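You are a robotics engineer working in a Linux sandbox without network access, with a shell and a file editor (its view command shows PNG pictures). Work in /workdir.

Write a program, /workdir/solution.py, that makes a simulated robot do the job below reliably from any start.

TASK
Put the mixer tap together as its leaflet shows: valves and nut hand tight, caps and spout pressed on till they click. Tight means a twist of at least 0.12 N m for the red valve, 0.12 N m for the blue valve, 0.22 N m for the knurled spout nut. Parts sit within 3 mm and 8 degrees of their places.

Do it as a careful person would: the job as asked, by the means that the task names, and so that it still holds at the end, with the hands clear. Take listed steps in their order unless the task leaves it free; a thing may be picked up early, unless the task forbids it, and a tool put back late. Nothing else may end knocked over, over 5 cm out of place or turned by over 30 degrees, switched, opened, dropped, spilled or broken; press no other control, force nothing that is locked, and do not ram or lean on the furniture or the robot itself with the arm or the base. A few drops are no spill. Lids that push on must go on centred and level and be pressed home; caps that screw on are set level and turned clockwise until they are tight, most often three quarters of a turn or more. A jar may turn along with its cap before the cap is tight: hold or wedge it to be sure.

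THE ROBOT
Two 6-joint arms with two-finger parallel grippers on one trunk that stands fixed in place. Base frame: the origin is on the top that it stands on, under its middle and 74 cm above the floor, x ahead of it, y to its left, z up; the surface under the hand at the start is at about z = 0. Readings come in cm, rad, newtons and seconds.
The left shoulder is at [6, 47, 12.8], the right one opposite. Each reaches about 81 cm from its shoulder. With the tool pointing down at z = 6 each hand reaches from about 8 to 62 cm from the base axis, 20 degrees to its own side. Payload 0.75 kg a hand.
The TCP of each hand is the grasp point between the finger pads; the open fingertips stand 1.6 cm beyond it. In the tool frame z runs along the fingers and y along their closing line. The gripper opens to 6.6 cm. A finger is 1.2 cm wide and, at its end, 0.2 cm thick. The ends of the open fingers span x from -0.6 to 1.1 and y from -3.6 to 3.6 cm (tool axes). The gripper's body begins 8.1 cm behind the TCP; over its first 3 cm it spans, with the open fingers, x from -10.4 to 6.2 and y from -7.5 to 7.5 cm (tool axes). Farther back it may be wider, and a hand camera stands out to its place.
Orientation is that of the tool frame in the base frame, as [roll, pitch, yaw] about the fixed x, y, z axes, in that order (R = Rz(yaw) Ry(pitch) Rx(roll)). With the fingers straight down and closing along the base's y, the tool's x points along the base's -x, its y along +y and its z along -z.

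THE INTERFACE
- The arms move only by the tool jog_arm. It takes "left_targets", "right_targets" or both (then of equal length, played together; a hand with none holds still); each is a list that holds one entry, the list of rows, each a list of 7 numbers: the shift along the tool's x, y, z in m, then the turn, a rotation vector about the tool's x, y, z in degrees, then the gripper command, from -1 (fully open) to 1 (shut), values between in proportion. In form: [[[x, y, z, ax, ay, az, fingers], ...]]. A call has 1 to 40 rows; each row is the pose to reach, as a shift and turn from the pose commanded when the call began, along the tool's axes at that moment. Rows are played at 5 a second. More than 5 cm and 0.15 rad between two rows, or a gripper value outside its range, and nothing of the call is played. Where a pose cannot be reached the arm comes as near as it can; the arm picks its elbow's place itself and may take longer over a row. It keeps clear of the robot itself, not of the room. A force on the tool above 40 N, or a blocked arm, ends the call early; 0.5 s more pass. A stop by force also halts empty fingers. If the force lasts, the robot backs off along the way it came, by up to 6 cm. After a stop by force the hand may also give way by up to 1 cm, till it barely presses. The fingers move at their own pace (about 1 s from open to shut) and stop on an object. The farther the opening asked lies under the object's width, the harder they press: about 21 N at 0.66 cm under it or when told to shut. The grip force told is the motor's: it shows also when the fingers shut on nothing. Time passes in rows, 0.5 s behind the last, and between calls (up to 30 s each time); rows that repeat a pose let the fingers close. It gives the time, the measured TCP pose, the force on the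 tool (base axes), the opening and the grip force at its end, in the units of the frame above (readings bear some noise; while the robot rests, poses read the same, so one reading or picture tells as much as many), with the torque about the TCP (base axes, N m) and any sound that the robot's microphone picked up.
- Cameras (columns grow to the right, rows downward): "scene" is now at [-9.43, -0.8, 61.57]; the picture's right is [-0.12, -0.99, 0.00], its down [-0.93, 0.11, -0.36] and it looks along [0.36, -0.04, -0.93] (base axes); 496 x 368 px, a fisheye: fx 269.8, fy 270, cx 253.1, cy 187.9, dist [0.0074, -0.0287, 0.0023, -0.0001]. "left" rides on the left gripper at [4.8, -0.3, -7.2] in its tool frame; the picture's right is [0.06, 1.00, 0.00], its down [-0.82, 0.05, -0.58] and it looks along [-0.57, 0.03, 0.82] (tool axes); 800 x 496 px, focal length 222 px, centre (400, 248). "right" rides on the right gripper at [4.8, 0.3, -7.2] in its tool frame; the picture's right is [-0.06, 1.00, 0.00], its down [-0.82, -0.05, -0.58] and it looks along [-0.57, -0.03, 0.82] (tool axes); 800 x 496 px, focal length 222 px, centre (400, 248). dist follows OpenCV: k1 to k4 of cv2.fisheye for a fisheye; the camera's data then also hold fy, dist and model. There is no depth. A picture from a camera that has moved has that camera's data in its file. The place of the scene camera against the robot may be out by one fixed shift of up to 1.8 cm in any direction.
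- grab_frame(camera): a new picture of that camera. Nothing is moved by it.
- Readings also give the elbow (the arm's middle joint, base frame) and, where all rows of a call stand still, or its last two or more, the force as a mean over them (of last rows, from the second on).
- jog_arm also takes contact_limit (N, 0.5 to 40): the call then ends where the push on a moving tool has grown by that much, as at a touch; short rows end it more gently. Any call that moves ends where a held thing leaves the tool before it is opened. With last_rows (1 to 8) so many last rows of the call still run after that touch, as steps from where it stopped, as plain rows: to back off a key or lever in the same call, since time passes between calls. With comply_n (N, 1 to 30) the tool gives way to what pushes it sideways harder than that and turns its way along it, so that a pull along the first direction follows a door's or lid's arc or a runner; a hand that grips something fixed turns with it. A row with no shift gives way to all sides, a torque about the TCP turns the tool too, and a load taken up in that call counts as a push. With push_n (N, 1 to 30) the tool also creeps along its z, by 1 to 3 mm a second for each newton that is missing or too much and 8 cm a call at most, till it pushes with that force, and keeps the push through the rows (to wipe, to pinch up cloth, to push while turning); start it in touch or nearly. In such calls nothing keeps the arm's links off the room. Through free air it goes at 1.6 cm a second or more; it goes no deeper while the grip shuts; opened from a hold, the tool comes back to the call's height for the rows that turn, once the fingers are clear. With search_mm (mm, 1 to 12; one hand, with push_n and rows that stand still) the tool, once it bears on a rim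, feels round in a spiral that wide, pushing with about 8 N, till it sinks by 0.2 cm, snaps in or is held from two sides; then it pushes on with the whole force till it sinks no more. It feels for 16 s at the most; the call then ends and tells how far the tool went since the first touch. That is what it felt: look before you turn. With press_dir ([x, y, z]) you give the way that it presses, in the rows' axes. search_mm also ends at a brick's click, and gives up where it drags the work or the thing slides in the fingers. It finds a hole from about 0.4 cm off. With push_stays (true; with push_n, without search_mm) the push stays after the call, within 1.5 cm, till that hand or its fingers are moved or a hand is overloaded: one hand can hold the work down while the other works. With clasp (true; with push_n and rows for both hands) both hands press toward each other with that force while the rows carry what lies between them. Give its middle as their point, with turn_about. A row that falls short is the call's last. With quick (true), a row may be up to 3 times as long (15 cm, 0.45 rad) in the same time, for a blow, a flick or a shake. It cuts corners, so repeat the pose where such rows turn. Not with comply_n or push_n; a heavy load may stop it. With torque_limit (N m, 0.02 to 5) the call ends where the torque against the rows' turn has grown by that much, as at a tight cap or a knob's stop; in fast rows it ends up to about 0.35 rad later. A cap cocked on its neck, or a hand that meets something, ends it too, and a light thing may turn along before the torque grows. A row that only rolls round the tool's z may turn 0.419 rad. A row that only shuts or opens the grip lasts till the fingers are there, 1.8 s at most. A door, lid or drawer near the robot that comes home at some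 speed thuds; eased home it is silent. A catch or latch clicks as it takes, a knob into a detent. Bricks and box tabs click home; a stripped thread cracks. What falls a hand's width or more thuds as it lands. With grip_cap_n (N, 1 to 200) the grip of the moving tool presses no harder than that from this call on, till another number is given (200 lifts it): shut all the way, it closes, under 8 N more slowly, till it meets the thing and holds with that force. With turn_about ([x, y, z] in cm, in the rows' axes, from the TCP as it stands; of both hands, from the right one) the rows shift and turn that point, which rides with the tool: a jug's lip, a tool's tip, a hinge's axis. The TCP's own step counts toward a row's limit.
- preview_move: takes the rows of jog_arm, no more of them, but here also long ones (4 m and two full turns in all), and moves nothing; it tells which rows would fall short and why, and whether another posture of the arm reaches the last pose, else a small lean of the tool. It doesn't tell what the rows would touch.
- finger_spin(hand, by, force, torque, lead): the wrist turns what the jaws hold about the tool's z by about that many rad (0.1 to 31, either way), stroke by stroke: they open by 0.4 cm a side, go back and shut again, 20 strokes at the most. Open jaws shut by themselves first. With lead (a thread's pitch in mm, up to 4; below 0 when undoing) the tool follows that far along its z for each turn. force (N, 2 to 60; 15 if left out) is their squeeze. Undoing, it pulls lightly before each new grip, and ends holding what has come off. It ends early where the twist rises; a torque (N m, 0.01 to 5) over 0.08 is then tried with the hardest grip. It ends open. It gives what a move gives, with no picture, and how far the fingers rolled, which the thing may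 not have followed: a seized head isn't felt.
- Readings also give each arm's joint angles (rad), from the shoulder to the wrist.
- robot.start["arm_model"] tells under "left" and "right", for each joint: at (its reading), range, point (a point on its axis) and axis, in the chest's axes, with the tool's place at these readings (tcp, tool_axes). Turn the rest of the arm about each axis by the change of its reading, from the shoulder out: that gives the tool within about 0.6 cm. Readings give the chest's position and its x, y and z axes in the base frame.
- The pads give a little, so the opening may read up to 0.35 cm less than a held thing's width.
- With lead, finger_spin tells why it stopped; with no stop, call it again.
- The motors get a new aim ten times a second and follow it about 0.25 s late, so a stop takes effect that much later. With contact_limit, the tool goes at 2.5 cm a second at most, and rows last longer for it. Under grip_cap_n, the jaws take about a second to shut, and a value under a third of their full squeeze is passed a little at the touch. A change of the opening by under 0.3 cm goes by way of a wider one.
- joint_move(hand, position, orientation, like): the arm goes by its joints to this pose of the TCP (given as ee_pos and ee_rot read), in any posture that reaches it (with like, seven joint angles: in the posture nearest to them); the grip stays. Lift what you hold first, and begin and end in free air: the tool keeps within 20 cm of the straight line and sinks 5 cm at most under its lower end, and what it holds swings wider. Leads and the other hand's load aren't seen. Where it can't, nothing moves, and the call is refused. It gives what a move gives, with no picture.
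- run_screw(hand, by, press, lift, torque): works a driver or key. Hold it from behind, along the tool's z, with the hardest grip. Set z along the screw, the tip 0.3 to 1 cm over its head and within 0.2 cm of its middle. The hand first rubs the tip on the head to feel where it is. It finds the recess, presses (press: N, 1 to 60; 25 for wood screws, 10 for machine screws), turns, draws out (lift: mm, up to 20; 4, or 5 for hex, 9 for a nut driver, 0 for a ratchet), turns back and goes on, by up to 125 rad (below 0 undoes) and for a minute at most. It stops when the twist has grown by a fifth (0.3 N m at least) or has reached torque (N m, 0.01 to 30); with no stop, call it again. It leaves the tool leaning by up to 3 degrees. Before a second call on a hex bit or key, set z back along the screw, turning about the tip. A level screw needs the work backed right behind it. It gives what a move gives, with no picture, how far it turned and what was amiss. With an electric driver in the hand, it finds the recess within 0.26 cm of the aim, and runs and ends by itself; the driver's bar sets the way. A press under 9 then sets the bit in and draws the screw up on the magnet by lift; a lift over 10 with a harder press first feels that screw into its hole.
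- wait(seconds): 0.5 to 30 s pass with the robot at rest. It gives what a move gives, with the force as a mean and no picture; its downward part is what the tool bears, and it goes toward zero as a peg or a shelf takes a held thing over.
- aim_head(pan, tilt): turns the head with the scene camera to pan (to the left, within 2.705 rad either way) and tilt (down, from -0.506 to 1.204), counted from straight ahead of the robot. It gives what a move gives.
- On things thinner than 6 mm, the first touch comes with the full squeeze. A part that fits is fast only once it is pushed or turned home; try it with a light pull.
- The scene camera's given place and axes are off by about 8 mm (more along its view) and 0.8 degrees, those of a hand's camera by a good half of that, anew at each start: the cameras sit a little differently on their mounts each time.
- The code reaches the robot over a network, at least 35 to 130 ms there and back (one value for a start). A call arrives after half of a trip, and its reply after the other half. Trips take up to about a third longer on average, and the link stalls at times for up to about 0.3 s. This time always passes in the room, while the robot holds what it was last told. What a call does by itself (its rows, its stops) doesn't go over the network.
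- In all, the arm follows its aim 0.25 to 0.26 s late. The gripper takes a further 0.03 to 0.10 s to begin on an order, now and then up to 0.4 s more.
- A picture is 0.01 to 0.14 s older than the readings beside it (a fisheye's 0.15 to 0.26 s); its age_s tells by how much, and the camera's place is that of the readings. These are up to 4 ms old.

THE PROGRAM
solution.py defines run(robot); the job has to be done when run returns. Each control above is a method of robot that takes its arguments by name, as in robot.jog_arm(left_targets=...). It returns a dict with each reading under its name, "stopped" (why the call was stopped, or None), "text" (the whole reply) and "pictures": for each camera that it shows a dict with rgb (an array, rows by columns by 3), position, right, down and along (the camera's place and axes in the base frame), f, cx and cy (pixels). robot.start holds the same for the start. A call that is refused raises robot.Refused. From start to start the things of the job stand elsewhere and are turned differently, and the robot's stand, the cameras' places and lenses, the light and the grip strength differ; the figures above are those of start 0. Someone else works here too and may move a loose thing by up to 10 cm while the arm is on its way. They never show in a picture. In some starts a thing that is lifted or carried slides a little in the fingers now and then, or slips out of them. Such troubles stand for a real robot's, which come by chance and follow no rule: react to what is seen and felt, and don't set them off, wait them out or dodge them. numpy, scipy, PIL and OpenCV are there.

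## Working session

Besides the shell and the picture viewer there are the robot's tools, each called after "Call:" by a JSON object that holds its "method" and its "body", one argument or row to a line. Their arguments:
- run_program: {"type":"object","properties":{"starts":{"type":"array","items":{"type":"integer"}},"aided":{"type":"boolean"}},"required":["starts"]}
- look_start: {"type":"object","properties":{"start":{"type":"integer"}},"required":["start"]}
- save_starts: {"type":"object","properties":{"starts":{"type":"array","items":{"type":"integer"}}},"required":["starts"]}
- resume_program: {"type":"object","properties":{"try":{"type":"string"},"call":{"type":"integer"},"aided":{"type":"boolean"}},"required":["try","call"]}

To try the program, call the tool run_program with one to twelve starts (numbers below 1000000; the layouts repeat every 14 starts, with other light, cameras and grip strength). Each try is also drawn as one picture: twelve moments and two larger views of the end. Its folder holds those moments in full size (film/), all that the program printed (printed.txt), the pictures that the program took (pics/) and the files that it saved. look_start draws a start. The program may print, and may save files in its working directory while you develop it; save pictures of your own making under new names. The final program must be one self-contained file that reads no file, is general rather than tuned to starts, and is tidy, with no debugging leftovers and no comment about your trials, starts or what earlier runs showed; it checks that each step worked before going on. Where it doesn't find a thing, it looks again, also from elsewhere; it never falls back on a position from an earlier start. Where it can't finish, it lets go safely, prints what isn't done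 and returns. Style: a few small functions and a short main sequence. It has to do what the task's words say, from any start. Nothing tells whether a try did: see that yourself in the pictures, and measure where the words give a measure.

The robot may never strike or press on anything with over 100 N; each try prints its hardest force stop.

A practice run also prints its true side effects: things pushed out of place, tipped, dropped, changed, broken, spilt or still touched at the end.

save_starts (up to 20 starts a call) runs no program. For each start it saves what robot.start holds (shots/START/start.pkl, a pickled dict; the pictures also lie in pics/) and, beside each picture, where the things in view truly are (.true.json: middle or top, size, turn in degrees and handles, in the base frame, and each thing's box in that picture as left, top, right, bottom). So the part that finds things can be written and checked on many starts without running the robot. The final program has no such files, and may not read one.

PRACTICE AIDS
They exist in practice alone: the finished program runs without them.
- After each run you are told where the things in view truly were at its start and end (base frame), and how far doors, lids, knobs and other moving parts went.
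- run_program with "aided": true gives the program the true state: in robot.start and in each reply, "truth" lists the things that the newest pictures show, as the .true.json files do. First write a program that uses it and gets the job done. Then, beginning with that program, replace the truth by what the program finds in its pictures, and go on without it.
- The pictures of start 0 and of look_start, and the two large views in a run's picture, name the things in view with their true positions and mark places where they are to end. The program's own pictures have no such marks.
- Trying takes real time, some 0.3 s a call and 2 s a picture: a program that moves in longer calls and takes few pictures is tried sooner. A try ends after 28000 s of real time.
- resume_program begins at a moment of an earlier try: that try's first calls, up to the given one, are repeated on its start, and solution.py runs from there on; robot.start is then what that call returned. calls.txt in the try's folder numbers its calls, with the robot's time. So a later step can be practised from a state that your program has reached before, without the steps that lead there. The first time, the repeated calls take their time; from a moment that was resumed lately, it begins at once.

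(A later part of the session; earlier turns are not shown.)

```bash
cd /workdir; cat src/40_arm.py src/50_calibration.py src/55_finding.py
```

```text
# ---------------------------------------------------------------- arms

UPPER_ARM, ELBOW_BEND, FOREARM, HAND = 30.586, 0.196, 30.0, 19.975
JOINT_LIMITS = np.array([(-3.0, 3.0), (-1.7, 1.2), (0.42, 3.0), (-3.0, 3.0), (0.25, 2.15), (-2.95, 2.95)])
JOINT_AT_REST = np.array([0.3, 0.6, 0.6, 1.5, 1.5, 2.0]) / 1000
WIDEST = 6.6
KEEP_OUT = np.array([(0, 3.3, -2.5, 14.9), (0, -3.3, -2.5, 14.9), (0, 3.4, -8.2, 16.8), (0, -3.4, -8.2, 16.8), (-5.8, 0, -17.2, 19.1)])


def sag(joints):
    """How far gravity pulls each joint past its command."""
    return np.array([0, 8 + 21 * np.sin(joints[1] + ELBOW_BEND), 7, 0, 0, 0]) / 1000


def friction(joints):
    """How far each joint trails its command while it moves."""
    return np.array([3, 12 + 8 * abs(np.sin(joints[1] + ELBOW_BEND)), 9, 3, 4.5, 4.5]) / 1000


class Arm:
    """One arm with its camera. Its poses are calibrated and given in the jig's frame."""

    def __init__(self, robot, name):
        self.robot, self.name = robot, name
        self.side = 1 if name == "left" else -1
        self.shoulder = np.array([6, 47 * self.side, 12.8])
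        self.base, self.offsets, self.sounds = np.eye(4), np.zeros(6), ""
        self.read(robot.start)
        self.mount = inv(self.forward(self.joints)) @ Picture(robot.start["pictures"][name]).pose
        self.command, self.trend = self.joints - sag(self.joints) / 3, np.zeros(6)
        self.opening, self.parked, self.jig_views, self.failures = WIDEST, True, [], []
        self.part, self.hold, self.dropped = None, None, False

    def elbow(self, joints):
        turned = about("z", -self.side * joints[..., 0]) @ about("y", joints[..., 1] + ELBOW_BEND)
        return frame(self.shoulder) @ turned @ up(UPPER_ARM)

    def forward(self, joints):
        q = np.moveaxis(joints, -1, 0)
        wrist = self.elbow(joints) @ about("y", q[2] - ELBOW_BEND) @ up(FOREARM)
        return wrist @ about("z", -self.side * q[3]) @ about("y", q[4]) @ about("z", -self.side * q[5]) @ up(HAND)

    def inverse(self, pose):
        x, y, z = np.moveaxis(pose[..., :3, 3] - HAND * pose[..., :3, 2] - self.shoulder, -1, 0)
        swing, rise, span = np.arctan2(y, x), np.arctan2(np.hypot(x, y), z), np.sqrt(x * x + y * y + z * z)
        excess = UPPER_ARM ** 2 - FOREARM ** 2
        upper = rise - np.arccos(np.minimum((span ** 2 + excess) / (2 * UPPER_ARM * span), 1))
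        lower = rise + np.arccos(np.minimum((span ** 2 - excess) / (2 * FOREARM * span), 1))
        hand = about("y", -lower) @ about("z", -swing) @ pose
        return np.stack([-self.side * swing, upper - ELBOW_BEND, lower - upper + ELBOW_BEND,
                         -self.side * np.arctan2(hand[..., 1, 2], hand[..., 0, 2]), np.arccos(hand[..., 2, 2].clip(-1, 1)),
                         -self.side * np.arctan2(hand[..., 2, 1], -hand[..., 2, 0])], -1)

    def pose_at(self, joints):
        return self.base @ self.forward(joints + self.offsets)

    def joints_for(self, pose):
        return self.inverse(inv(self.base) @ pose) - self.offsets

    def reaches(self, pose, slack=0.0):
        joints = self.joints_for(pose)
        return ((joints > JOINT_LIMITS[:, 0] - slack) & (joints < JOINT_LIMITS[:, 1] + slack)).all(-1)

    @property
    def pose(self):
        return self.pose_at(self.joints)

    def body_gap(self, poses):
        """How far the hand stays from the zone round the arm's foot that the robot keeps it out of."""
        foot = apply(self.base, [(*self.shoulder[:2], 2)])
        return (norm(apply(poses, KEEP_OUT[:, :3]) - foot, axis=-1) - KEEP_OUT[:, 3]).min(-1)

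    def read(self, reply):
        turn = Rotation.from_euler("xyz", reply[f"{self.name}_ee_rot"]).as_rotvec()
        self.joints = self.inverse(frame(reply[f"{self.name}_ee_pos"], turn))
        self.width = reply[f"{self.name}_width"]
        self.force, self.torque = (np.array(reply[f"{self.name}_{key}"]) for key in ("contact_force", "wrist_torque"))
        self.sounds += str(reply.get("heard", ""))
        return reply

    def route(self, start, goal, step):
        """Joint angles from one set to another, the tool going round the shoulder at an even climb."""
        ends = self.forward(np.array([start, goal]))
        places = ends[:, :3, 3] - self.shoulder
        polar = np.column_stack([np.hypot(*places.T[:2]), np.arctan2(*places.T[1::-1]), places[:, 2]])
        swing = abs(polar[1, 1] - polar[0, 1]) * polar[:, 0].max()
        turned = max(abs(goal - start)[3:].max(), norm(untwist(inv(ends[0]) @ ends[1])[3:]))
        count = int(max(np.hypot(swing, norm((polar[1] - polar[0])[::2])) / step, turned / 0.11)) + 1
        shares = np.arange(1, count + 1)[:, None] / count
        radius, angle, height = (polar[0] + shares * (polar[1] - polar[0])).T
        blend = start + shares * (goal - start)
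        poses = self.forward(blend)
        poses[:, :3, 3] = np.column_stack([radius * np.cos(angle), radius * np.sin(angle), height]) + self.shoulder
        joints = self.inverse(poses)
        fine = ((joints > JOINT_LIMITS[:, 0] - 0.1) & (joints < JOINT_LIMITS[:, 1] + 0.04)).all()
        return joints if fine else blend

    def move(self, *poses, step=3.5, opening=None):
        """Goes through the poses in free air, pausing at each so as not to cut the corner."""
        self.opening = self.opening if opening is None else min(opening, WIDEST)
        path = [self.joints]
        for pose in poses:
            if not self.reaches(pose, slack=0.05):
                raise Trouble(f"a place is out of the {self.name} arm's reach")
            path.extend([path[-1]] * 2 * (len(path) > 1) + [*self.route(path[-1], self.joints_for(pose), step)])
        stopped = self.follow(path[1:])
        if stopped:
            raise Trouble(f"the {self.name} arm was stopped on its way: {stopped}")

    def settle(self, pose):
        """A slow move that waits till the joints have caught up. A hand that pressed on something rises in several goes."""
        for _ in range(3):
            path = self.route(self.joints, self.joints_for(pose), 0.8)
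            stopped = self.follow([*path, path[-1]])
            if stopped or self.pose[2, 3] > pose[2, 3] - 0.5:
                break
        return stopped

    def steer(self, pose, point):
        """The change of the shoulder's lift and of the wrist that puts the tool's point where the pose has it."""
        def misses(change):
            reached = self.pose_at(self.joints + np.insert(change, (0, 1), 0))
            return np.r_[(apply(reached, [point]) - apply(pose, [point]))[0], 10 * untwist(reached @ inv(pose))[5]]
        return np.insert(least_squares(misses, np.zeros(4), method="lm").x, (0, 1), 0)

    def hop(self, pose, point):
        """Brings the tool's point down onto its place in the pose, and presses a little beyond.

        The joints stick, so the last stretch is left to the shoulder, with a trim by the wrist.
        """
        goal = self.joints_for(pose)
        down = np.eye(6)[1] / norm((inv(self.base) @ pose)[:2, 3] - self.shoulder[:2])
        self.settle(self.pose_at(goal - 1.4 * down))
        self.settle(self.pose_at(goal - 0.6 * down))
        for beyond, enough in (0.35, -0.2), (0.25, 0.1), (0.25, 0.1):
            end = self.joints + self.steer(pose, point) * (1, 1, 1, 0.6, 0.6, 0.6) + beyond * down
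            self.follow([*np.linspace(self.joints, end, 4)[1:], end])
            if apply(self.pose - pose, [point])[0, 2] < enough:
                break

    def balls(self, joints, width, load=()):
        """Balls that fill the hand, its load and the forearm at these joint angles."""
        local, poses = np.vstack([hand_balls(width), *load]), self.pose_at(joints)
        elbow = (self.base @ self.elbow(joints + self.offsets))[..., None, :3, 3]
        forearm = elbow + np.linspace(0, 0.85, 6)[:, None] * (apply(poses, [(0, 0, -HAND)]) - elbow)
        return np.concatenate([apply(poses, local[:, :3]), forearm], -2), np.r_[local[:, 3], np.full(6, 3.5)]

    def follow(self, path):
        """Goes through joint angles, each command led by what sag and friction will take; tells why it stopped."""
        commands, first, last = [self.command], self.joints, self.joints
        for joints in path:
            moving = abs(joints - last) > JOINT_AT_REST
            self.trend = np.where(moving, np.sign(joints - last), self.trend)
            command = np.where(moving, joints - sag(joints) + friction(joints) * self.trend, commands[-1])
            stride = untwist(inv(self.forward(commands[-1])) @ self.forward(command))
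            rows = int(max(norm(stride[:3]) / 4.6, norm(stride[3:]) / 0.135)) + 1
            commands.extend(np.linspace(commands[-1], command, rows + 1)[1:])
            last = np.where(moving, joints, last)
        for start in range(0, len(commands) - 1, 23):
            poses = self.forward(np.array(commands[start:start + 24]))
            stopped = self.jog(untwist(inv(poses[0]) @ poses[1:]))["stopped"]
            if stopped:
                self.command = self.joints - sag(self.joints)
                return stopped
        self.command = np.where(last != first, self.joints - sag(self.joints) + friction(self.joints) * self.trend, self.command)
        return None

    def jog(self, twists, **options):
        grip = 1 - 2 * self.opening / WIDEST
        rows = [[*row[:3] / 100, *np.degrees(row[3:]), grip] for row in np.array(twists, float)]
        reply = self.read(self.robot.jog_arm(**{f"{self.name}_targets": [np.array(rows).tolist()]}, **options))
        rest, play = self.joints - sag(self.joints), friction(self.joints) * ("push_n" not in options)
        self.command = rest + np.clip(self.command - rest, -play, play)
        if "left the tool" in str(reply["stopped"]):
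            self.dropped = True
            raise Trouble(f"the {self.name} hand lost what it held")
        return reply

    def grip(self, opening):
        self.opening = min(opening, WIDEST)
        self.jog(np.zeros((1, 6)))

    def press(self, force, **options):
        """Pushes straight down, whichever way the hand leans."""
        self.jog(np.zeros((8, 6)), push_n=force, press_dir=(-self.pose[2, :3]).tolist(), **options)

    def look(self):
        picture = Picture(self.robot.grab_frame(camera=self.name)["pictures"][self.name])
        picture.arm, picture.joints, picture.width = self, self.joints, self.width
        picture.pose = self.pose @ self.mount
        picture.hide(fingers(self.width, 8) + knuckles(self.width), self.pose, margin=3)
        return picture


# ---------------------------------------------------------------- calibration

JIG_PROBES = [("red", lattice([-4], np.linspace(7, 11, 6), [BOARD_TOP]), 3),
              ("blue", lattice([-4], np.linspace(-11, -7, 6), [BOARD_TOP]), 3),
              ("wood", lattice((-4.7, 4.4), np.linspace(-13.8, 13.8, 14), [BOARD_TOP]), 1),
              ("wood", lattice((-4, -1.3, 1.3, 4), (-13.8, 13.8), [BOARD_TOP]), 1),
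              ("wood", lattice([-4], (-12, -6, 6, 12), [BOARD_TOP]), 1),
              ("table", lattice([5.6], np.linspace(-13.8, 13.8, 14), [BOARD_TOP]), 1),
              ("table", lattice([-5.7], np.linspace(-13.8, 13.8, 14), [0]), 1),
              ("table", lattice((-4, -1.3, 1.3, 4), (-15.6, 15.6), [1]), 1)]


def fit_jig(picture):
    masks, best = colour_masks(picture), (-np.inf, None)
    masks = {colour: cv2.GaussianBlur(mask.astype("f4"), (0, 0), 1.5) for colour, mask in masks.items()}
    for yaw in np.radians(np.arange(-45, 46, 5)):
        poses = frame(lattice(np.arange(15, 60), np.arange(-35, 36), [0])) @ about("z", yaw)
        scores = sum(weight * sample(masks[colour], picture.project(apply(poses, points))).sum(1)
                     for colour, points, weight in JIG_PROBES)
        best = max(best, (scores.max(), poses[scores.argmax()]), key=lambda entry: entry[0])
    return Fit([picture], JIG, best[1], (1, 1, 0.7, 0.015, 0.015, 0.05), (4, 3, 2, 2))


def find_jig(robot):
    """The jig's pose in the base frame, as the scene camera sees it."""
    for pan, tilt in (0, 1.0), (-0.25, 0.85), (0.25, 1.1):
        robot.aim_head(pan=pan, tilt=tilt)
        fit = fit_jig(Picture(robot.grab_frame(camera="scene")["pictures"]["scene"]))
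        note("jig", fit.quality, fit.pose[:3, 3])
        if fit.quality > 0.25:
            return frame(fit.pose[:3, 3] * (1, 1, 0)) @ about("z", heading(fit.pose))
    raise Trouble("the jig is not to be seen")


def calibrate_mount(arm):
    """Finds how the camera sits on the hand, from the open fingers in its picture."""
    picture = arm.look()
    picture.pose, picture.free[3:-3, 3:-3] = arm.mount, 1
    solids = fingers(picture.width)
    points, normals, _ = visible_edges(picture, solids, np.eye(4), 3)
    points, normals = points[points[:, 2] > -1.2], normals[points[:, 2] > -1.2]
    outward = 0.12 * normals @ arm.mount[:3, :2].T
    probes = [("dark", points - outward, 1), ("light", points + outward, 1)]
    guess = colour_search(picture, probes, np.eye(4), np.array([0.5, 0.5, 0.5, 0, 0, 0]), np.eye(4))
    picture.free[int(picture.project(apply(guess, [(-1.3, 0, -1.2)]))[0, 1]):] = 0
    picture.hide(knuckles(picture.width), guess)
    fit = Fit([picture], solids, guess, (0.4, 0.4, 0.4, 0.008, 0.008, 0.008))
    if fit.quality > 0.45:
        arm.mount = inv(fit.pose) @ arm.mount
    note("mount", fit.quality)


def sight_jig(picture, solids):
    """Fits the jig in a hand camera's picture; a good fit also refines the arm's calibration."""
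    arm = picture.arm
    tool = arm.pose_at(picture.joints)
    picture.pose = tool @ arm.mount
    spread = np.array([1.5, 1.5, 1, 0.06, 0.06, 0.06]) / (1 if len(arm.jig_views) < 3 else 3)
    for attempt in range(4):
        guess = colour_search(picture, JIG_PROBES, np.eye(4), spread, tool, attempt) if attempt else np.eye(4)
        fit = Fit([picture], solids, guess, spread, (10, 6, 4, 3, 2, 2), gap=4, pivot=tool)
        if fit.quality > 0.42 and fit.count > 120:
            noise = inv(fit.information + 1e-3 * np.eye(6)) * 4 + np.diag([0.05] * 3 + [0.002] * 3) ** 2
            arm.jig_views.append((picture.joints, inv(fit.pose) @ tool, np.linalg.cholesky(inv(noise)).T))
            calibrate_arm(arm)
            return fit
    return None


def calibrate_arm(arm):
    """Solves for the joints' offsets and the base's pose that explain all views of the jig."""
    joints, seen, weights = map(np.array, zip(*arm.jig_views))
    spread = np.array([0.015, 0.015, 0.015, 0.05, 0.05, 0.05, 1.5, 1.5, 1, 0.003, 0.003, 0.015])

    def misses(errors):
        told = arm.first_base @ twist(errors[6:]) @ arm.forward(joints + errors[:6])
        scaled = np.einsum("nij,nj->ni", weights, untwist(inv(told) @ seen))
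        return np.r_[(scaled / (1 + (scaled ** 2).sum(1, keepdims=True) / 20) ** 0.25).ravel(), errors / spread]

    errors = least_squares(misses, np.zeros(12), x_scale=spread).x
    arm.offsets, arm.base = errors[:6], arm.first_base @ twist(errors[6:])


# ---------------------------------------------------------------- finding things

CELL = 0.25
CELLS = lattice(np.arange(-42, 42, CELL), np.arange(-50, 50, CELL), [0]).reshape(336, 400, 3)


def footprint(solids, cells=CELLS):
    """The height of the solids over each cell."""
    heights = np.zeros(cells.shape[:2], "f4")
    for solid in sorted(solids, key=lambda solid: solid.points[:, 2].max()):
        outline = cv2.convexHull(((solid.points - cells[0, 0])[:, 1::-1] / CELL).round().astype("i4"))
        cv2.fillConvexPoly(heights, outline, float(solid.points[:, 2].max()))
    return heights


def widened(heights, margin):
    size = 2 * round(abs(margin) / CELL) + 1
    change = cv2.dilate if margin > 0 else cv2.erode
    return change(heights.astype("f4"), cv2.getStructuringElement(cv2.MORPH_ELLIPSE, (size, size)))


def materials_in(picture):
    """For each pixel the material that its colour tells, as an index: chrome for any grey, rim for any other tint."""
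    logs = np.log(cv2.GaussianBlur(picture.image.astype("f4"), (0, 0), 1.0) + 12)
    slope = np.hypot(*(cv2.Sobel(logs, -1, *order, scale=1 / 8) for order in ((1, 0), (0, 1)))).max(2)
    smooth = ((cv2.dilate(slope, np.ones((3, 3))) < 0.02) * picture.free).astype("u1")
    tones = np.log(picture.image.astype("f4") + 12) @ np.array([(1 / 3, 1, 0), (1 / 3, -1, 1), (1 / 3, 0, -1)], "f4")
    pixels = picture.project(CELLS[48:208:4, 60:340:4])
    table = sample(tones, pixels)[sample(smooth, pixels) > 0]
    tones -= np.median(table, 0) if len(table) else (5, 0, 0)
    light, red_green, green_blue = np.moveaxis(tones, 2, 0)
    plain = smooth * (abs(cv2.blur(tones, (3, 3)) + (0.2, 0, 0)) < (0.37, 0.05, 0.06)).all(2)
    _, regions, sizes, _ = cv2.connectedComponentsWithStats(plain, connectivity=4)
    tests = dict(table=plain * (sizes[:, 4] > 1200)[regions] > 0,
                 red=(red_green > 0.6) & (green_blue < 0.35),
                 blue=(red_green + green_blue < -0.5) & (green_blue < -0.2),
                 green=(red_green < -0.25) & (green_blue > 0.2),
                 wood=(red_green + green_blue > 0.35) & (red_green > 0),
                 black=light < -0.7, rim=abs(red_green) > 0.25)
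    return np.select(list(tests.values()), [MATERIALS.index(name) for name in tests], MATERIALS.index("chrome")).astype("u1")


def share_of(pictures, materials, heights):
    """For each cell, the share of the pictures that show one of the materials at its height."""
    points = (CELLS + np.multiply.outer(heights, (0, 0, 1)))[::2, ::2]
    wanted, views, hits = np.isin(MATERIALS, materials).astype("u1"), 0.1, 0
    for picture in pictures:
        pixels = picture.project(points)
        weight = sample(picture.free, pixels) * np.clip(2.5 * unit(picture.pose[:3, 3] - points)[..., 2] - 0.8, 0, 1)
        views, hits = views + weight, hits + weight * sample(wanted[picture.materials], pixels)
    return cv2.pyrUp((hits / views).astype("f4"))


def best_views(pictures, points, count):
    def merit(picture):
        sight = picture.pose[:3, 3] - np.mean(points, 0)
        return sample(picture.free, picture.project(points)).mean() ** 3 * sight[2] ** 2 / norm(sight) ** 3
    return sorted(pictures, key=merit)[-count:]


def tilt_of(pose):
    return np.arccos(pose[..., 2, 2].clip(-1, 1))


def locate(pictures, kind, guess, within, others=(), wobble=0.004):
    """The fit of a thing near the guess; it may be tilted from it by about `wobble`."""
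    steps = np.linspace(-within, within, 2 * int(min(within / 0.12, 12)) + 1)
    shifts, starts = lattice(steps, steps, [0]), []
    pivot = frame(apply(guess, kind.points).mean(0))
    spins = not (kind.round and kind.radius < 4 and abs(guess[2, 2]) > 0.9)
    for turn in [0] if not spins else [-0.3, -0.15, 0, 0.15, 0.3] if kind.radius < 4 else [-0.04, 0, 0.04]:
        turned = pivot @ about("z", turn) @ inv(pivot) @ guess
        scores = sum(np.prod(scan(picture, kind.solids, turned, shifts), 0) for picture in pictures)
        starts.append((scores.max(), frame(shifts[scores.argmax()]), turned))
    _, shift, turned = max(starts, key=lambda entry: entry[0])
    others = [solid.moved(inv(shift @ turned)) for solid in others if norm(solid.middle - pivot[:3, 3]) < solid.radius + kind.radius + 6]
    return Fit(pictures, kind.solids, shift @ turned, (0.3, 0.3, 0.15, wobble, wobble, 0.1 * spins), (4, 3, 2, 2),
               pivot=shift @ pivot, others=others)


def outline_matches(kind, tilt, shown):
    """Poses at which the outline of a large thing matches a map of where its material shows."""
    window, peaks, chosen = CELLS[:201, :201] - CELLS[100, 100], [], []
    for angle in np.radians(np.arange(-45, 46, 5) if kind is LEAFLET else np.arange(0, 360, 5)):
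        pose = about("z", angle) @ kind.resting(tilt)
        inner = footprint([solid.moved(pose) for solid in kind.solids], window) > 0
        outer = widened(inner, 2.4) - widened(inner, 1)
        scores = cv2.filter2D(shown, -1, inner / inner.sum() - 0.6 * outer / outer.sum(), borderType=cv2.BORDER_CONSTANT)
        tops = np.argwhere(scores == widened(scores, 1))
        peaks += [(scores[i, j], CELLS[i, j], angle, pose) for i, j in tops[np.argsort(scores[tuple(tops.T)])[-3:]]]
    for _, place, angle, pose in sorted(peaks, key=lambda peak: -peak[0]):
        if len(chosen) < 8 and all(norm(place - there) > 4 or abs(wrap(angle - turn)) > 0.25 for there, turn, _ in chosen):
            chosen.append((place, angle, frame(place) @ pose))
    return [pose for _, _, pose in chosen]


def edge_matches(pictures, kind, tilt, allowed, floor):
    """Poses over the allowed cells at which the edges of a small part match those of the pictures."""
    period = 360 if 0 < tilt < 180 else 1 if kind.round else 360 / len(kind.headings)
    matches, chosen = [], []
    for i, j in itertools.product(*(range(0, size, 16) for size in allowed.shape)):
        tile = np.s_[i:i + 16, j:j + 16]
        if not allowed[tile].any():
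            continue
        places = (CELLS[tile] + floor[tile][..., None] * (0, 0, 1))[allowed[tile]]
        middle, scores = places.mean(0), np.zeros((4, 16, 16), "f4")
        views = best_views(pictures, middle + circle(2.5, 1, sides=8), 4)
        for angle in np.radians(np.arange(0, period, 22.5)):
            guess = frame(middle) @ about("z", angle) @ kind.resting(tilt)
            scores[:len(views), allowed[tile]] = [np.prod(scan(view, kind.solids, guess, places - middle), 0) for view in views]
            fused = np.sort(ndimage.maximum_filter(scores, (1, 3, 3)) + 0.2 * scores, 0)[1:].mean(0)[allowed[tile]]
            matches.append((fused.max(), places[fused.argmax()], frame(places[fused.argmax()] - middle) @ guess))
    for _, place, pose in sorted(matches, key=lambda match: -match[0]):
        if len(chosen) < 6 and all(norm(place - there) > 1.5 for there, _ in chosen):
            chosen.append((place, pose))
    return [pose for _, pose in chosen]


def find(pictures, kind, tilt, supports, others):
    """Fits of a thing that rests at this tilt on the table or on the supports, clear of all other solids."""
    floor, rest, large = widened(footprint(supports), 0.4), kind.resting(tilt), kind.radius > 4
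    free = (widened(footprint(others), 0.4) == 0) & (floor < 4)
    height = floor + min(apply(rest, [(0, 0, kind.waist)])[0, 2], 0.5 if kind.colour == "chrome" else 3)
    shown = share_of(pictures, ["chrome", "black"] if kind.colour == "chrome" else [kind.colour], height) * free
    if large:
        guesses = outline_matches(kind, tilt, shown ** 2)
    elif kind.colour == "chrome":
        guesses = edge_matches(pictures, kind, tilt, free & (widened(widened(shown > 0.45, -0.5), 1) > 0), floor)
    else:
        guesses = edge_matches(pictures, kind, tilt, free & (widened(shown > min(0.3 * kind.height, 0.3), 1.7) > 0), floor)
    return [locate(best_views(pictures, apply(guess, kind.balls[:, :3]), 5), kind, guess,
                   0.15 * kind.radius if large else 0.4, [*supports, *others]) for guess in guesses]


def unknown_things(pictures, known):
    """Prisms round whatever else stands on the table."""
    standing, prisms = widened(footprint(known), 2) == 0, []
    for level, top in (0.5, 3), (3, 6), (6, 9), (9, 13):
        standing &= share_of(pictures, [name for name in MATERIALS if name not in ("table", "chrome")], level) > 0.75
        labels, count = ndimage.label(widened(widened(standing, -0.6), 0.6))
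        for label in range(1, count + 1):
            outline = cv2.convexHull(CELLS[labels == label][:, :2].astype("f4"))[:, 0]
            prisms.append(Solid("black", [(x, y, z) for x, y in outline for z in (-1, top)]))
    return prisms
```

```bash
cd /workdir; cat src/60_planning.py src/65_bench.py
```

```text
# ---------------------------------------------------------------- planning

TABLE = box("table", (-200, 200), (-200, 200), (-5, 0))
LEANS, STEEP_LEANS = np.radians((0, 10, 18, 26, 36, -10, -20, -30)), np.radians((-34, -22, 0, 30, 44, 54))


def clearance(solids, centres, radii, far=4.0):
    """How far each ball is from the nearest solid, up to `far`."""
    flat, gaps = centres.reshape(-1, 3), np.broadcast_to(far + radii, centres.shape[:-1]).flatten()
    for solid in solids:
        near = np.flatnonzero(norm(flat - solid.middle, axis=1) < solid.radius + gaps)
        gaps[near] = np.minimum(gaps[near], (flat[near] @ solid.planes[:, :3].T + solid.planes[:, 3]).max(1))
    return gaps.reshape(centres.shape[:-1]) - radii


def crowding(arm, poses, width, solids):
    """A cost for each pose, which grows as the hand nears the solids or the table."""
    centres, radii = arm.balls(arm.joints_for(poses), width)
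    gaps = clearance(solids, centres, radii, far=2.0)
    gaps = np.minimum(gaps, np.where(radii > 1, centres[..., 2] - radii - 0.3, 2))
    return (0.1 * np.maximum(1.5 - gaps, 0) ** 2 + 10 * np.maximum(0.2 - gaps, 0)).sum(-1)


def lookout(pose, rise, aside=2.5):
    """A pose above and ahead of the given one, from which the fingers do not hide its place."""
    return frame(unit(pose[..., :3, 0] * (1, 1, 0)) * -aside + (0, 0, rise)) @ pose


def awkwardness(arm, tools, width, rise, solids):
    """A cost for coming down into each of these tool poses from `rise` above it; infinite out of reach."""
    joints = arm.joints_for(tools)
    costs = 0.1 * joints[:, 5] ** 2 + 0.1 / np.maximum(joints[:, 2] - 0.4, 0.01) ** 2 + 8 * np.maximum(1.5 - arm.body_gap(tools), 0) ** 2
    for failed in arm.failures:
        costs += 12 * np.exp(-norm(untwist(inv(failed) @ tools) / (4, 4, 4, 0.3, 0.3, 0.3), axis=1) ** 2)
    fine = arm.reaches(tools) & arm.reaches(up(rise + 0.5) @ tools) & arm.reaches(lookout(tools, rise))
    if fine.any():
        costs[fine] += crowding(arm, tools[fine], width, solids) + crowding(arm, lookout(tools[fine], rise), WIDEST, solids)
    return np.where(fine, costs, np.inf)


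def rise_over(part, tool):
    """How far a hand that grips the part has to rise to be clear of it."""
    top = max(solid.points[:, 2].max() for solid in part.solids)
    return np.clip(top - apply(tool, [PAD])[0, 2], 0.3, 6.2) + 1.7


def grips(part):
    """Groups of tool poses that take the part; those of one group hold it alike."""
    kind, axis = part.kind, part.pose[:3, 2]
    point = apply(part.pose, [(0, 0, kind.grip if axis[2] > 0.7 else kind.waist)])[0]
    if part.upright:
        yaws = heading(part.pose) + (np.array([0, np.pi]) if kind is RING and point[2] > 1.6 else kind.headings)
        return [up(0.35 * abs(lean) * (kind.height > 1)) @ pointing(point, yaws, lean) @ frame(-PAD)
                for lean in LEANS if kind is not RING or abs(lean) < 0.2]
    point[2] = max(point[2], 0.85)
    groups = [ALL_ROUND] if axis[2] < -0.85 else np.arctan2(axis[1], axis[0]) + np.array([[0], [np.pi]])
    return [pointing(point, yaws, lean) @ frame(-PAD) for lean in STEEP_LEANS for yaws in groups]


def onto_tap(kind, place):
    """The ways in which a part may go onto the tap: its poses, their costs, and how far above them the hand stops and starts."""
    spins = kind.headings - kind.headings[0] if kind.keyed else ALL_ROUND
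    return lambda hold: (place @ about("z", spins), 0, max(kind.inside - kind.seat - 0.4, 0), kind.clear - kind.seat + 1.8)


def onto_table(kind, spot):
    """The ways in which a part may be put on the table: as upright as the hand can turn it, with little drop."""
    def ways(hold):
        leans = np.radians(np.arange(-60, 91, 6))
        turned = pointing((0, 0, 0), 0, leans) @ hold
        if hold[2, 2] < -0.85:
            return spot @ about("z", ALL_ROUND), 0, 0, 2
        turned[:, :3, 3] = -apply(turned, kind.points).mean(1) + turned[:, :3, 3]
        turned[:, 2, 3] -= apply(turned, kind.points)[..., 2].min(1)
        balls = hand_balls(kind.width)
        drops = np.maximum((balls[:, 3] + 0.7 * (balls[:, 3] > 1) - apply(turned @ inv(hold), balls[:, :3])[..., 2]).max(1), 0)
        turned[:, 2, 3] += drops
        costs = (tilt_of(turned) / (0.15 if kind.height > 6 else 0.45)) ** 2 + drops
        best = np.argsort(costs)[:3]
        return (spot @ about("z", ALL_ROUND)[:, None] @ turned[best]).reshape(-1, 4, 4), np.tile(costs[best], len(ALL_ROUND)), 0, 2
    return ways


Leg = collections.namedtuple("Leg", "cost arm hold goal")


def best_leg(bench, part, ways):
    """The best way for one arm to take a part and bring it to a goal; the hold is the part's pose in the tool's frame."""
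    solids, width, legs = bench.obstacles(part), part.kind.opening, [Leg(np.inf, None, None, None)]
    for arm, tools in itertools.product(bench.arms, grips(part)):
        taking = awkwardness(arm, tools, width, rise_over(part, tools[0]) + 1, solids)
        if taking.min() < np.inf:
            hold = inv(tools[taking.argmin()]) @ part.pose
            goals, costs, low, high = ways(hold)
            costs = costs + awkwardness(arm, up(low) @ goals @ inv(hold), width, high - low, solids)
            leaning = tilt_of(about("x", np.pi) @ tools[0]) ** 2 * (15 if part.upright else 2)
            legs.append(Leg(taking.min() + costs.min() + leaning, arm, hold, goals[costs.argmin()]))
    return min(legs, key=lambda leg: leg.cost)


def free_spot(bench, part, shared=False):
    """An open place on the table, not far from the part; a shared one lies in reach of both arms."""
    spots = lattice(np.arange(-27, -6), np.arange(-36, 37), [0])
    room = clearance(bench.obstacles(part), spots + (0, 0, 0.3), 0.0, far=part.kind.radius + (5 if part.upright else 9))
    spans = np.array([norm(spots[:, :2] - apply(arm.base, [arm.shoulder])[0, :2], axis=1) for arm in bench.arms])
    nearest = norm(part.pose[:2, 3] - [apply(arm.base, [arm.shoulder])[0, :2] for arm in bench.arms], axis=1).argmin()
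    stretch = np.maximum(abs((spans.max(0) if shared else spans[nearest]) - 42) - 11, 0)
    return frame(spots[np.argmax(room - 0.4 * stretch - 0.02 * norm(spots - part.pose[:3, 3], axis=1))])


def raised(arm, pose, height):
    """The pose lifted to that height, and drawn towards the shoulder as far as the arm's reach demands."""
    inward = unit((apply(arm.base, [arm.shoulder])[0] - pose[:3, 3]) * (1, 1, 0))
    shifts = np.r_[np.arange(0, 15, 0.5), -np.arange(0, 15, 0.5)]
    poses = frame(shifts[:, None] * inward + (0, 0, max(height - pose[2, 3], 0))) @ pose
    fine = arm.reaches(poses)
    return poses[fine.argmax()] if fine.any() else pose


def lift(arm, rise):
    stopped = arm.settle(raised(arm, arm.pose, arm.pose[2, 3] + rise))
    if stopped:
        raise Trouble(f"the {arm.name} hand cannot rise: {stopped}")


def travel(bench, arm, goal, opening=None):
    """Moves the hand to the goal, over everything that is in its way."""
    for other in bench.arms:
        if other is not arm and not other.parked:
            park(bench, other)
    solids, routes, width = [TABLE, *bench.obstacles(arm.part)], [], max(arm.width, opening or arm.opening)
    load = [np.column_stack([apply(arm.hold, arm.part.kind.balls[:, :3]), arm.part.kind.balls[:, 3]])] if arm.part else ()
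    for height in max(arm.pose[2, 3], goal[2, 3]) + np.arange(0, 24, 2):
        corners = [raised(arm, arm.pose, height), raised(arm, goal, height)]
        path = np.vstack([arm.joints_for(corners[0]), arm.route(*arm.joints_for(np.array(corners)), 2.0)])
        gap = clearance(solids, *arm.balls(path, width, load)).min()
        routes.append((min(gap, 1.8) - 0.02 * height, corners))
        if gap > 1.8:
            break
    arm.parked = False
    stops = [arm.pose, *max(routes, key=lambda route: route[0])[1], goal]
    arm.move(*[pose for pose, last in zip(stops[1:-1], stops) if min(norm(pose - last), norm(pose - goal)) > 0.2], goal, opening=opening)


def park(bench, arm):
    arm.parked = True
    travel(bench, arm, arm.base @ pointing((25, 38 * arm.side, 28), -0.4 * arm.side), opening=WIDEST)
    arm.parked = True

# ---------------------------------------------------------------- the bench and what is on it

# Views for the left hand, mirrored for the right one: x, y, z, and yaw and lean in degrees.
TABLE_VIEWS = [(30, 38, 25, 0, 0), (42, 32, 24, 0, 12), (39, 17, 23, -20, 15), (31, 16, 23, -90, 0), (27, 13, 22, 0, 0),
               (18, 15, 22, -5, -5), (19, 17, 22, -90, 0), (13, 23, 22, -150, 0), (15, 29, 23, 0, 0), (27, 30, 24, 80, 0)]
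JIG_VIEWS = [(-7, 4, 15, 0, 5), (-3, 9, 14, -80, -5), (0, 12, 14, -130, 0), (-8, 12, 14, -35, 20), (-4, 6, 16, 40, -5),
             (-3, 3, 12, -30, -8)]
ALL_PARTS = [PLATE, SPOUT, RED_VALVE, BLUE_VALVE, RED_CAP, BLUE_CAP, LIMITER, NUT, *[RING] * 3, *[HANDLE] * 2, *[SHROUD] * 2, *[SEAT] * 2]


def view_pose(arm, x, y, z, yaw, lean):
    return pointing((x, y * arm.side, z), np.radians(yaw) * arm.side, np.radians(lean))


class Bench:
    """The two arms and all that is known of the things on the table, in the jig's frame."""

    def __init__(self, robot):
        self.robot, self.arms = robot, [Arm(robot, name) for name in ("left", "right")]
        self.parts, self.fixtures, self.clutter, self.robot_solids = [], {}, [], []
        self.last_seen, self.random = np.array([-15.0, 0, 0]), np.random.default_rng(0)

    def obstacles(self, without=None):
        others = [*self.fixtures.values(), *(part for part in self.parts if part is not without)]
        return [*JIG, *self.robot_solids, *self.clutter, *(hull for thing in others for hull in thing.hulls)]

    def solids(self, without=None):
        others = [*self.fixtures.values(), *(part for part in self.parts if part is not without)]
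        return [*JIG, *(solid for thing in others for solid in thing.solids)]

    def tap(self):
        return [*JIG, *(solid for part in self.parts if part.fitted and part.kind not in (SEAT, LIMITER) for solid in part.solids)]

    def spout_home(self):
        return self.fixtures[STAND].pose @ up(0.6)

    def busy_arms(self):
        return [arm for arm in self.arms if not arm.parked]

    def fitted(self, kind, y):
        return next((part for part in self.parts if part.fitted and part.kind is kind and abs(part.pose[1, 3] - y) < 2), None)

    def missing(self):
        counts = collections.Counter(ALL_PARTS) - collections.Counter(part.kind for part in self.parts)
        return list(counts.elements())

    def lose(self, part):
        self.parts.remove(part)
        self.last_seen = part.pose[:3, 3]

    def set_up(self):
        """Finds the jig, calibrates both arms on it and takes stock of the table."""
        for arm in self.arms:
            arm.move(pointing((25, 38 * arm.side, 28), -0.4 * arm.side))
        base, pictures = inv(find_jig(self.robot)), []
        self.robot_solids = [solid.moved(base) for solid in (cylinder("black", 5.5, -1, 8), cylinder("black", 3, -1, 60))]
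        for arm in self.arms:
            arm.base = arm.first_base = base
            calibrate_mount(arm)
            poses = [*(base @ view_pose(arm, *view) for view in TABLE_VIEWS), *(view_pose(arm, *view) for view in JIG_VIEWS)]
            for index, pose in enumerate(poses):
                if index == len(TABLE_VIEWS):
                    arm.move(raised(arm, poses[index], 24))
                arm.move(raised(arm, pose, 0))
                pictures.append(arm.look())
                sight_jig(pictures[-1], JIG)
            if len(arm.jig_views) < 4:
                raise Trouble(f"the {arm.name} hand's camera does not find the jig")
            arm.move(raised(arm, arm.pose, 24), base @ pointing((25, 38 * arm.side, 28), -0.4 * arm.side))
        for picture in pictures:
            picture.pose = picture.arm.pose_at(picture.joints) @ picture.arm.mount
        self.take_stock(pictures, fallen=False)
        self.clutter = unknown_things(pictures, self.solids())

    def take_stock(self, pictures, fallen):
        """Forgets the loose parts that are no longer where they were, and looks for all that are missing."""
        for picture in pictures:
            picture.materials = materials_in(picture)
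        for kind in STAND, RACK, LEAFLET:
            if kind not in self.fixtures:
                fit = max(find(pictures, kind, 0, [], self.solids()), key=lambda fit: fit.quality)
                self.fixtures[kind] = Part(kind, frame(fit.pose[:3, 3] * (1, 1, 0)) @ about("z", heading(fit.pose)))
        self.parts = [part for part in self.parts if part.fitted or self.still_there(pictures, part)]
        for kind, count in collections.Counter(self.missing()).items():
            for fit in sorted(self.sightings(pictures, kind, fallen), key=lambda fit: -fit.quality):
                alone = all(norm((fit.pose - part.pose)[:3, 3]) > 1.5 for part in self.parts if part.kind is kind)
                if count and alone and fit.quality > kind.sure * (1 if fallen else 0.8):
                    note("found", kind.name, fit.quality, fit.pose[:3, 3], np.degrees(tilt_of(fit.pose)))
                    self.parts.append(Part(kind, fit.pose))
                    count -= 1

    def still_there(self, pictures, part):
        points = apply(part.pose, part.kind.balls[:, :3])
        views = [view for view in best_views(pictures, points, 4)
                 if sample(view.free, view.project(points)).all() and unit(view.pose[:3, 3] - points[0])[2] > 0.6]
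        return len(views) < 2 or locate(views, part.kind, part.pose, 0.4, self.solids(part)).quality > 0.17

    def sightings(self, pictures, kind, fallen):
        """Fits of a kind of part wherever it may rest."""
        supports = [*self.fixtures[RACK].solids] if kind is RING or fallen else []
        for part in self.parts:
            if part.kind is PLATE and kind.radius < 4 and (part.fitted or kind.colour not in ("chrome", "black")):
                supports += part.solids
        if kind.radius < 4 and fallen:
            supports += [*JIG[:4], *self.fixtures[STAND].solids[:2]]
        others = [solid for solid in (*self.solids(), *self.robot_solids, *self.clutter) if solid not in supports]
        tilts = [0] * (kind is not SPOUT) + [*kind.tilts] * fallen
        fits = [fit for tilt in tilts for fit in find(pictures, kind, tilt, supports, others)]
        if kind is SPOUT:
            home = self.spout_home()
            fits.append(locate(best_views(pictures, apply(home, kind.balls[:, :3]), 5), kind, home, 0.3, self.solids()))
        return fits

    def look_from(self, arm, poses):
        pictures = []
        for pose in poses:
            for height in pose[2, 3] + np.array([0, 4, 8]):
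                view = raised(arm, pose, height)
                if arm.reaches(view) and crowding(arm, view, WIDEST, self.obstacles()) < 0.05:
                    travel(self, arm, view, opening=WIDEST)
                    pictures.append(arm.look())
                    break
        return pictures

    def search(self):
        """Looks for the missing parts: round where one was seen last, then all over the table, from other places each time."""
        for attempt in range(3):
            if not self.missing():
                return
            shift = frame(self.random.uniform(-2, 2, 3) * (1, 1, 0))
            if attempt:
                pictures = [picture for arm in self.arms
                            for picture in self.look_from(arm, [shift @ arm.base @ view_pose(arm, *view) for view in TABLE_VIEWS])]
            else:
                arm = min(self.arms, key=lambda arm: norm(apply(arm.base, [arm.shoulder]) - self.last_seen))
                yaw = np.arctan2(*(self.last_seen - apply(arm.base, [arm.shoulder])[0])[1::-1])
                middle = shift @ frame((*self.last_seen[:2], 17)) @ about("z", yaw)
                views = [(7, 0, 0, 0, 10), (2, 8, 0, -50, 0), (-5, 5, 0, -20, 0), (-5, -5, 0, 20, 0), (2, -8, 0, 50, 0), (0, 0, 0, 0, -5)]
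                pictures = self.look_from(arm, [middle @ view_pose(arm, *view) for view in views])
            if pictures:
                self.take_stock(pictures, fallen=True)
```

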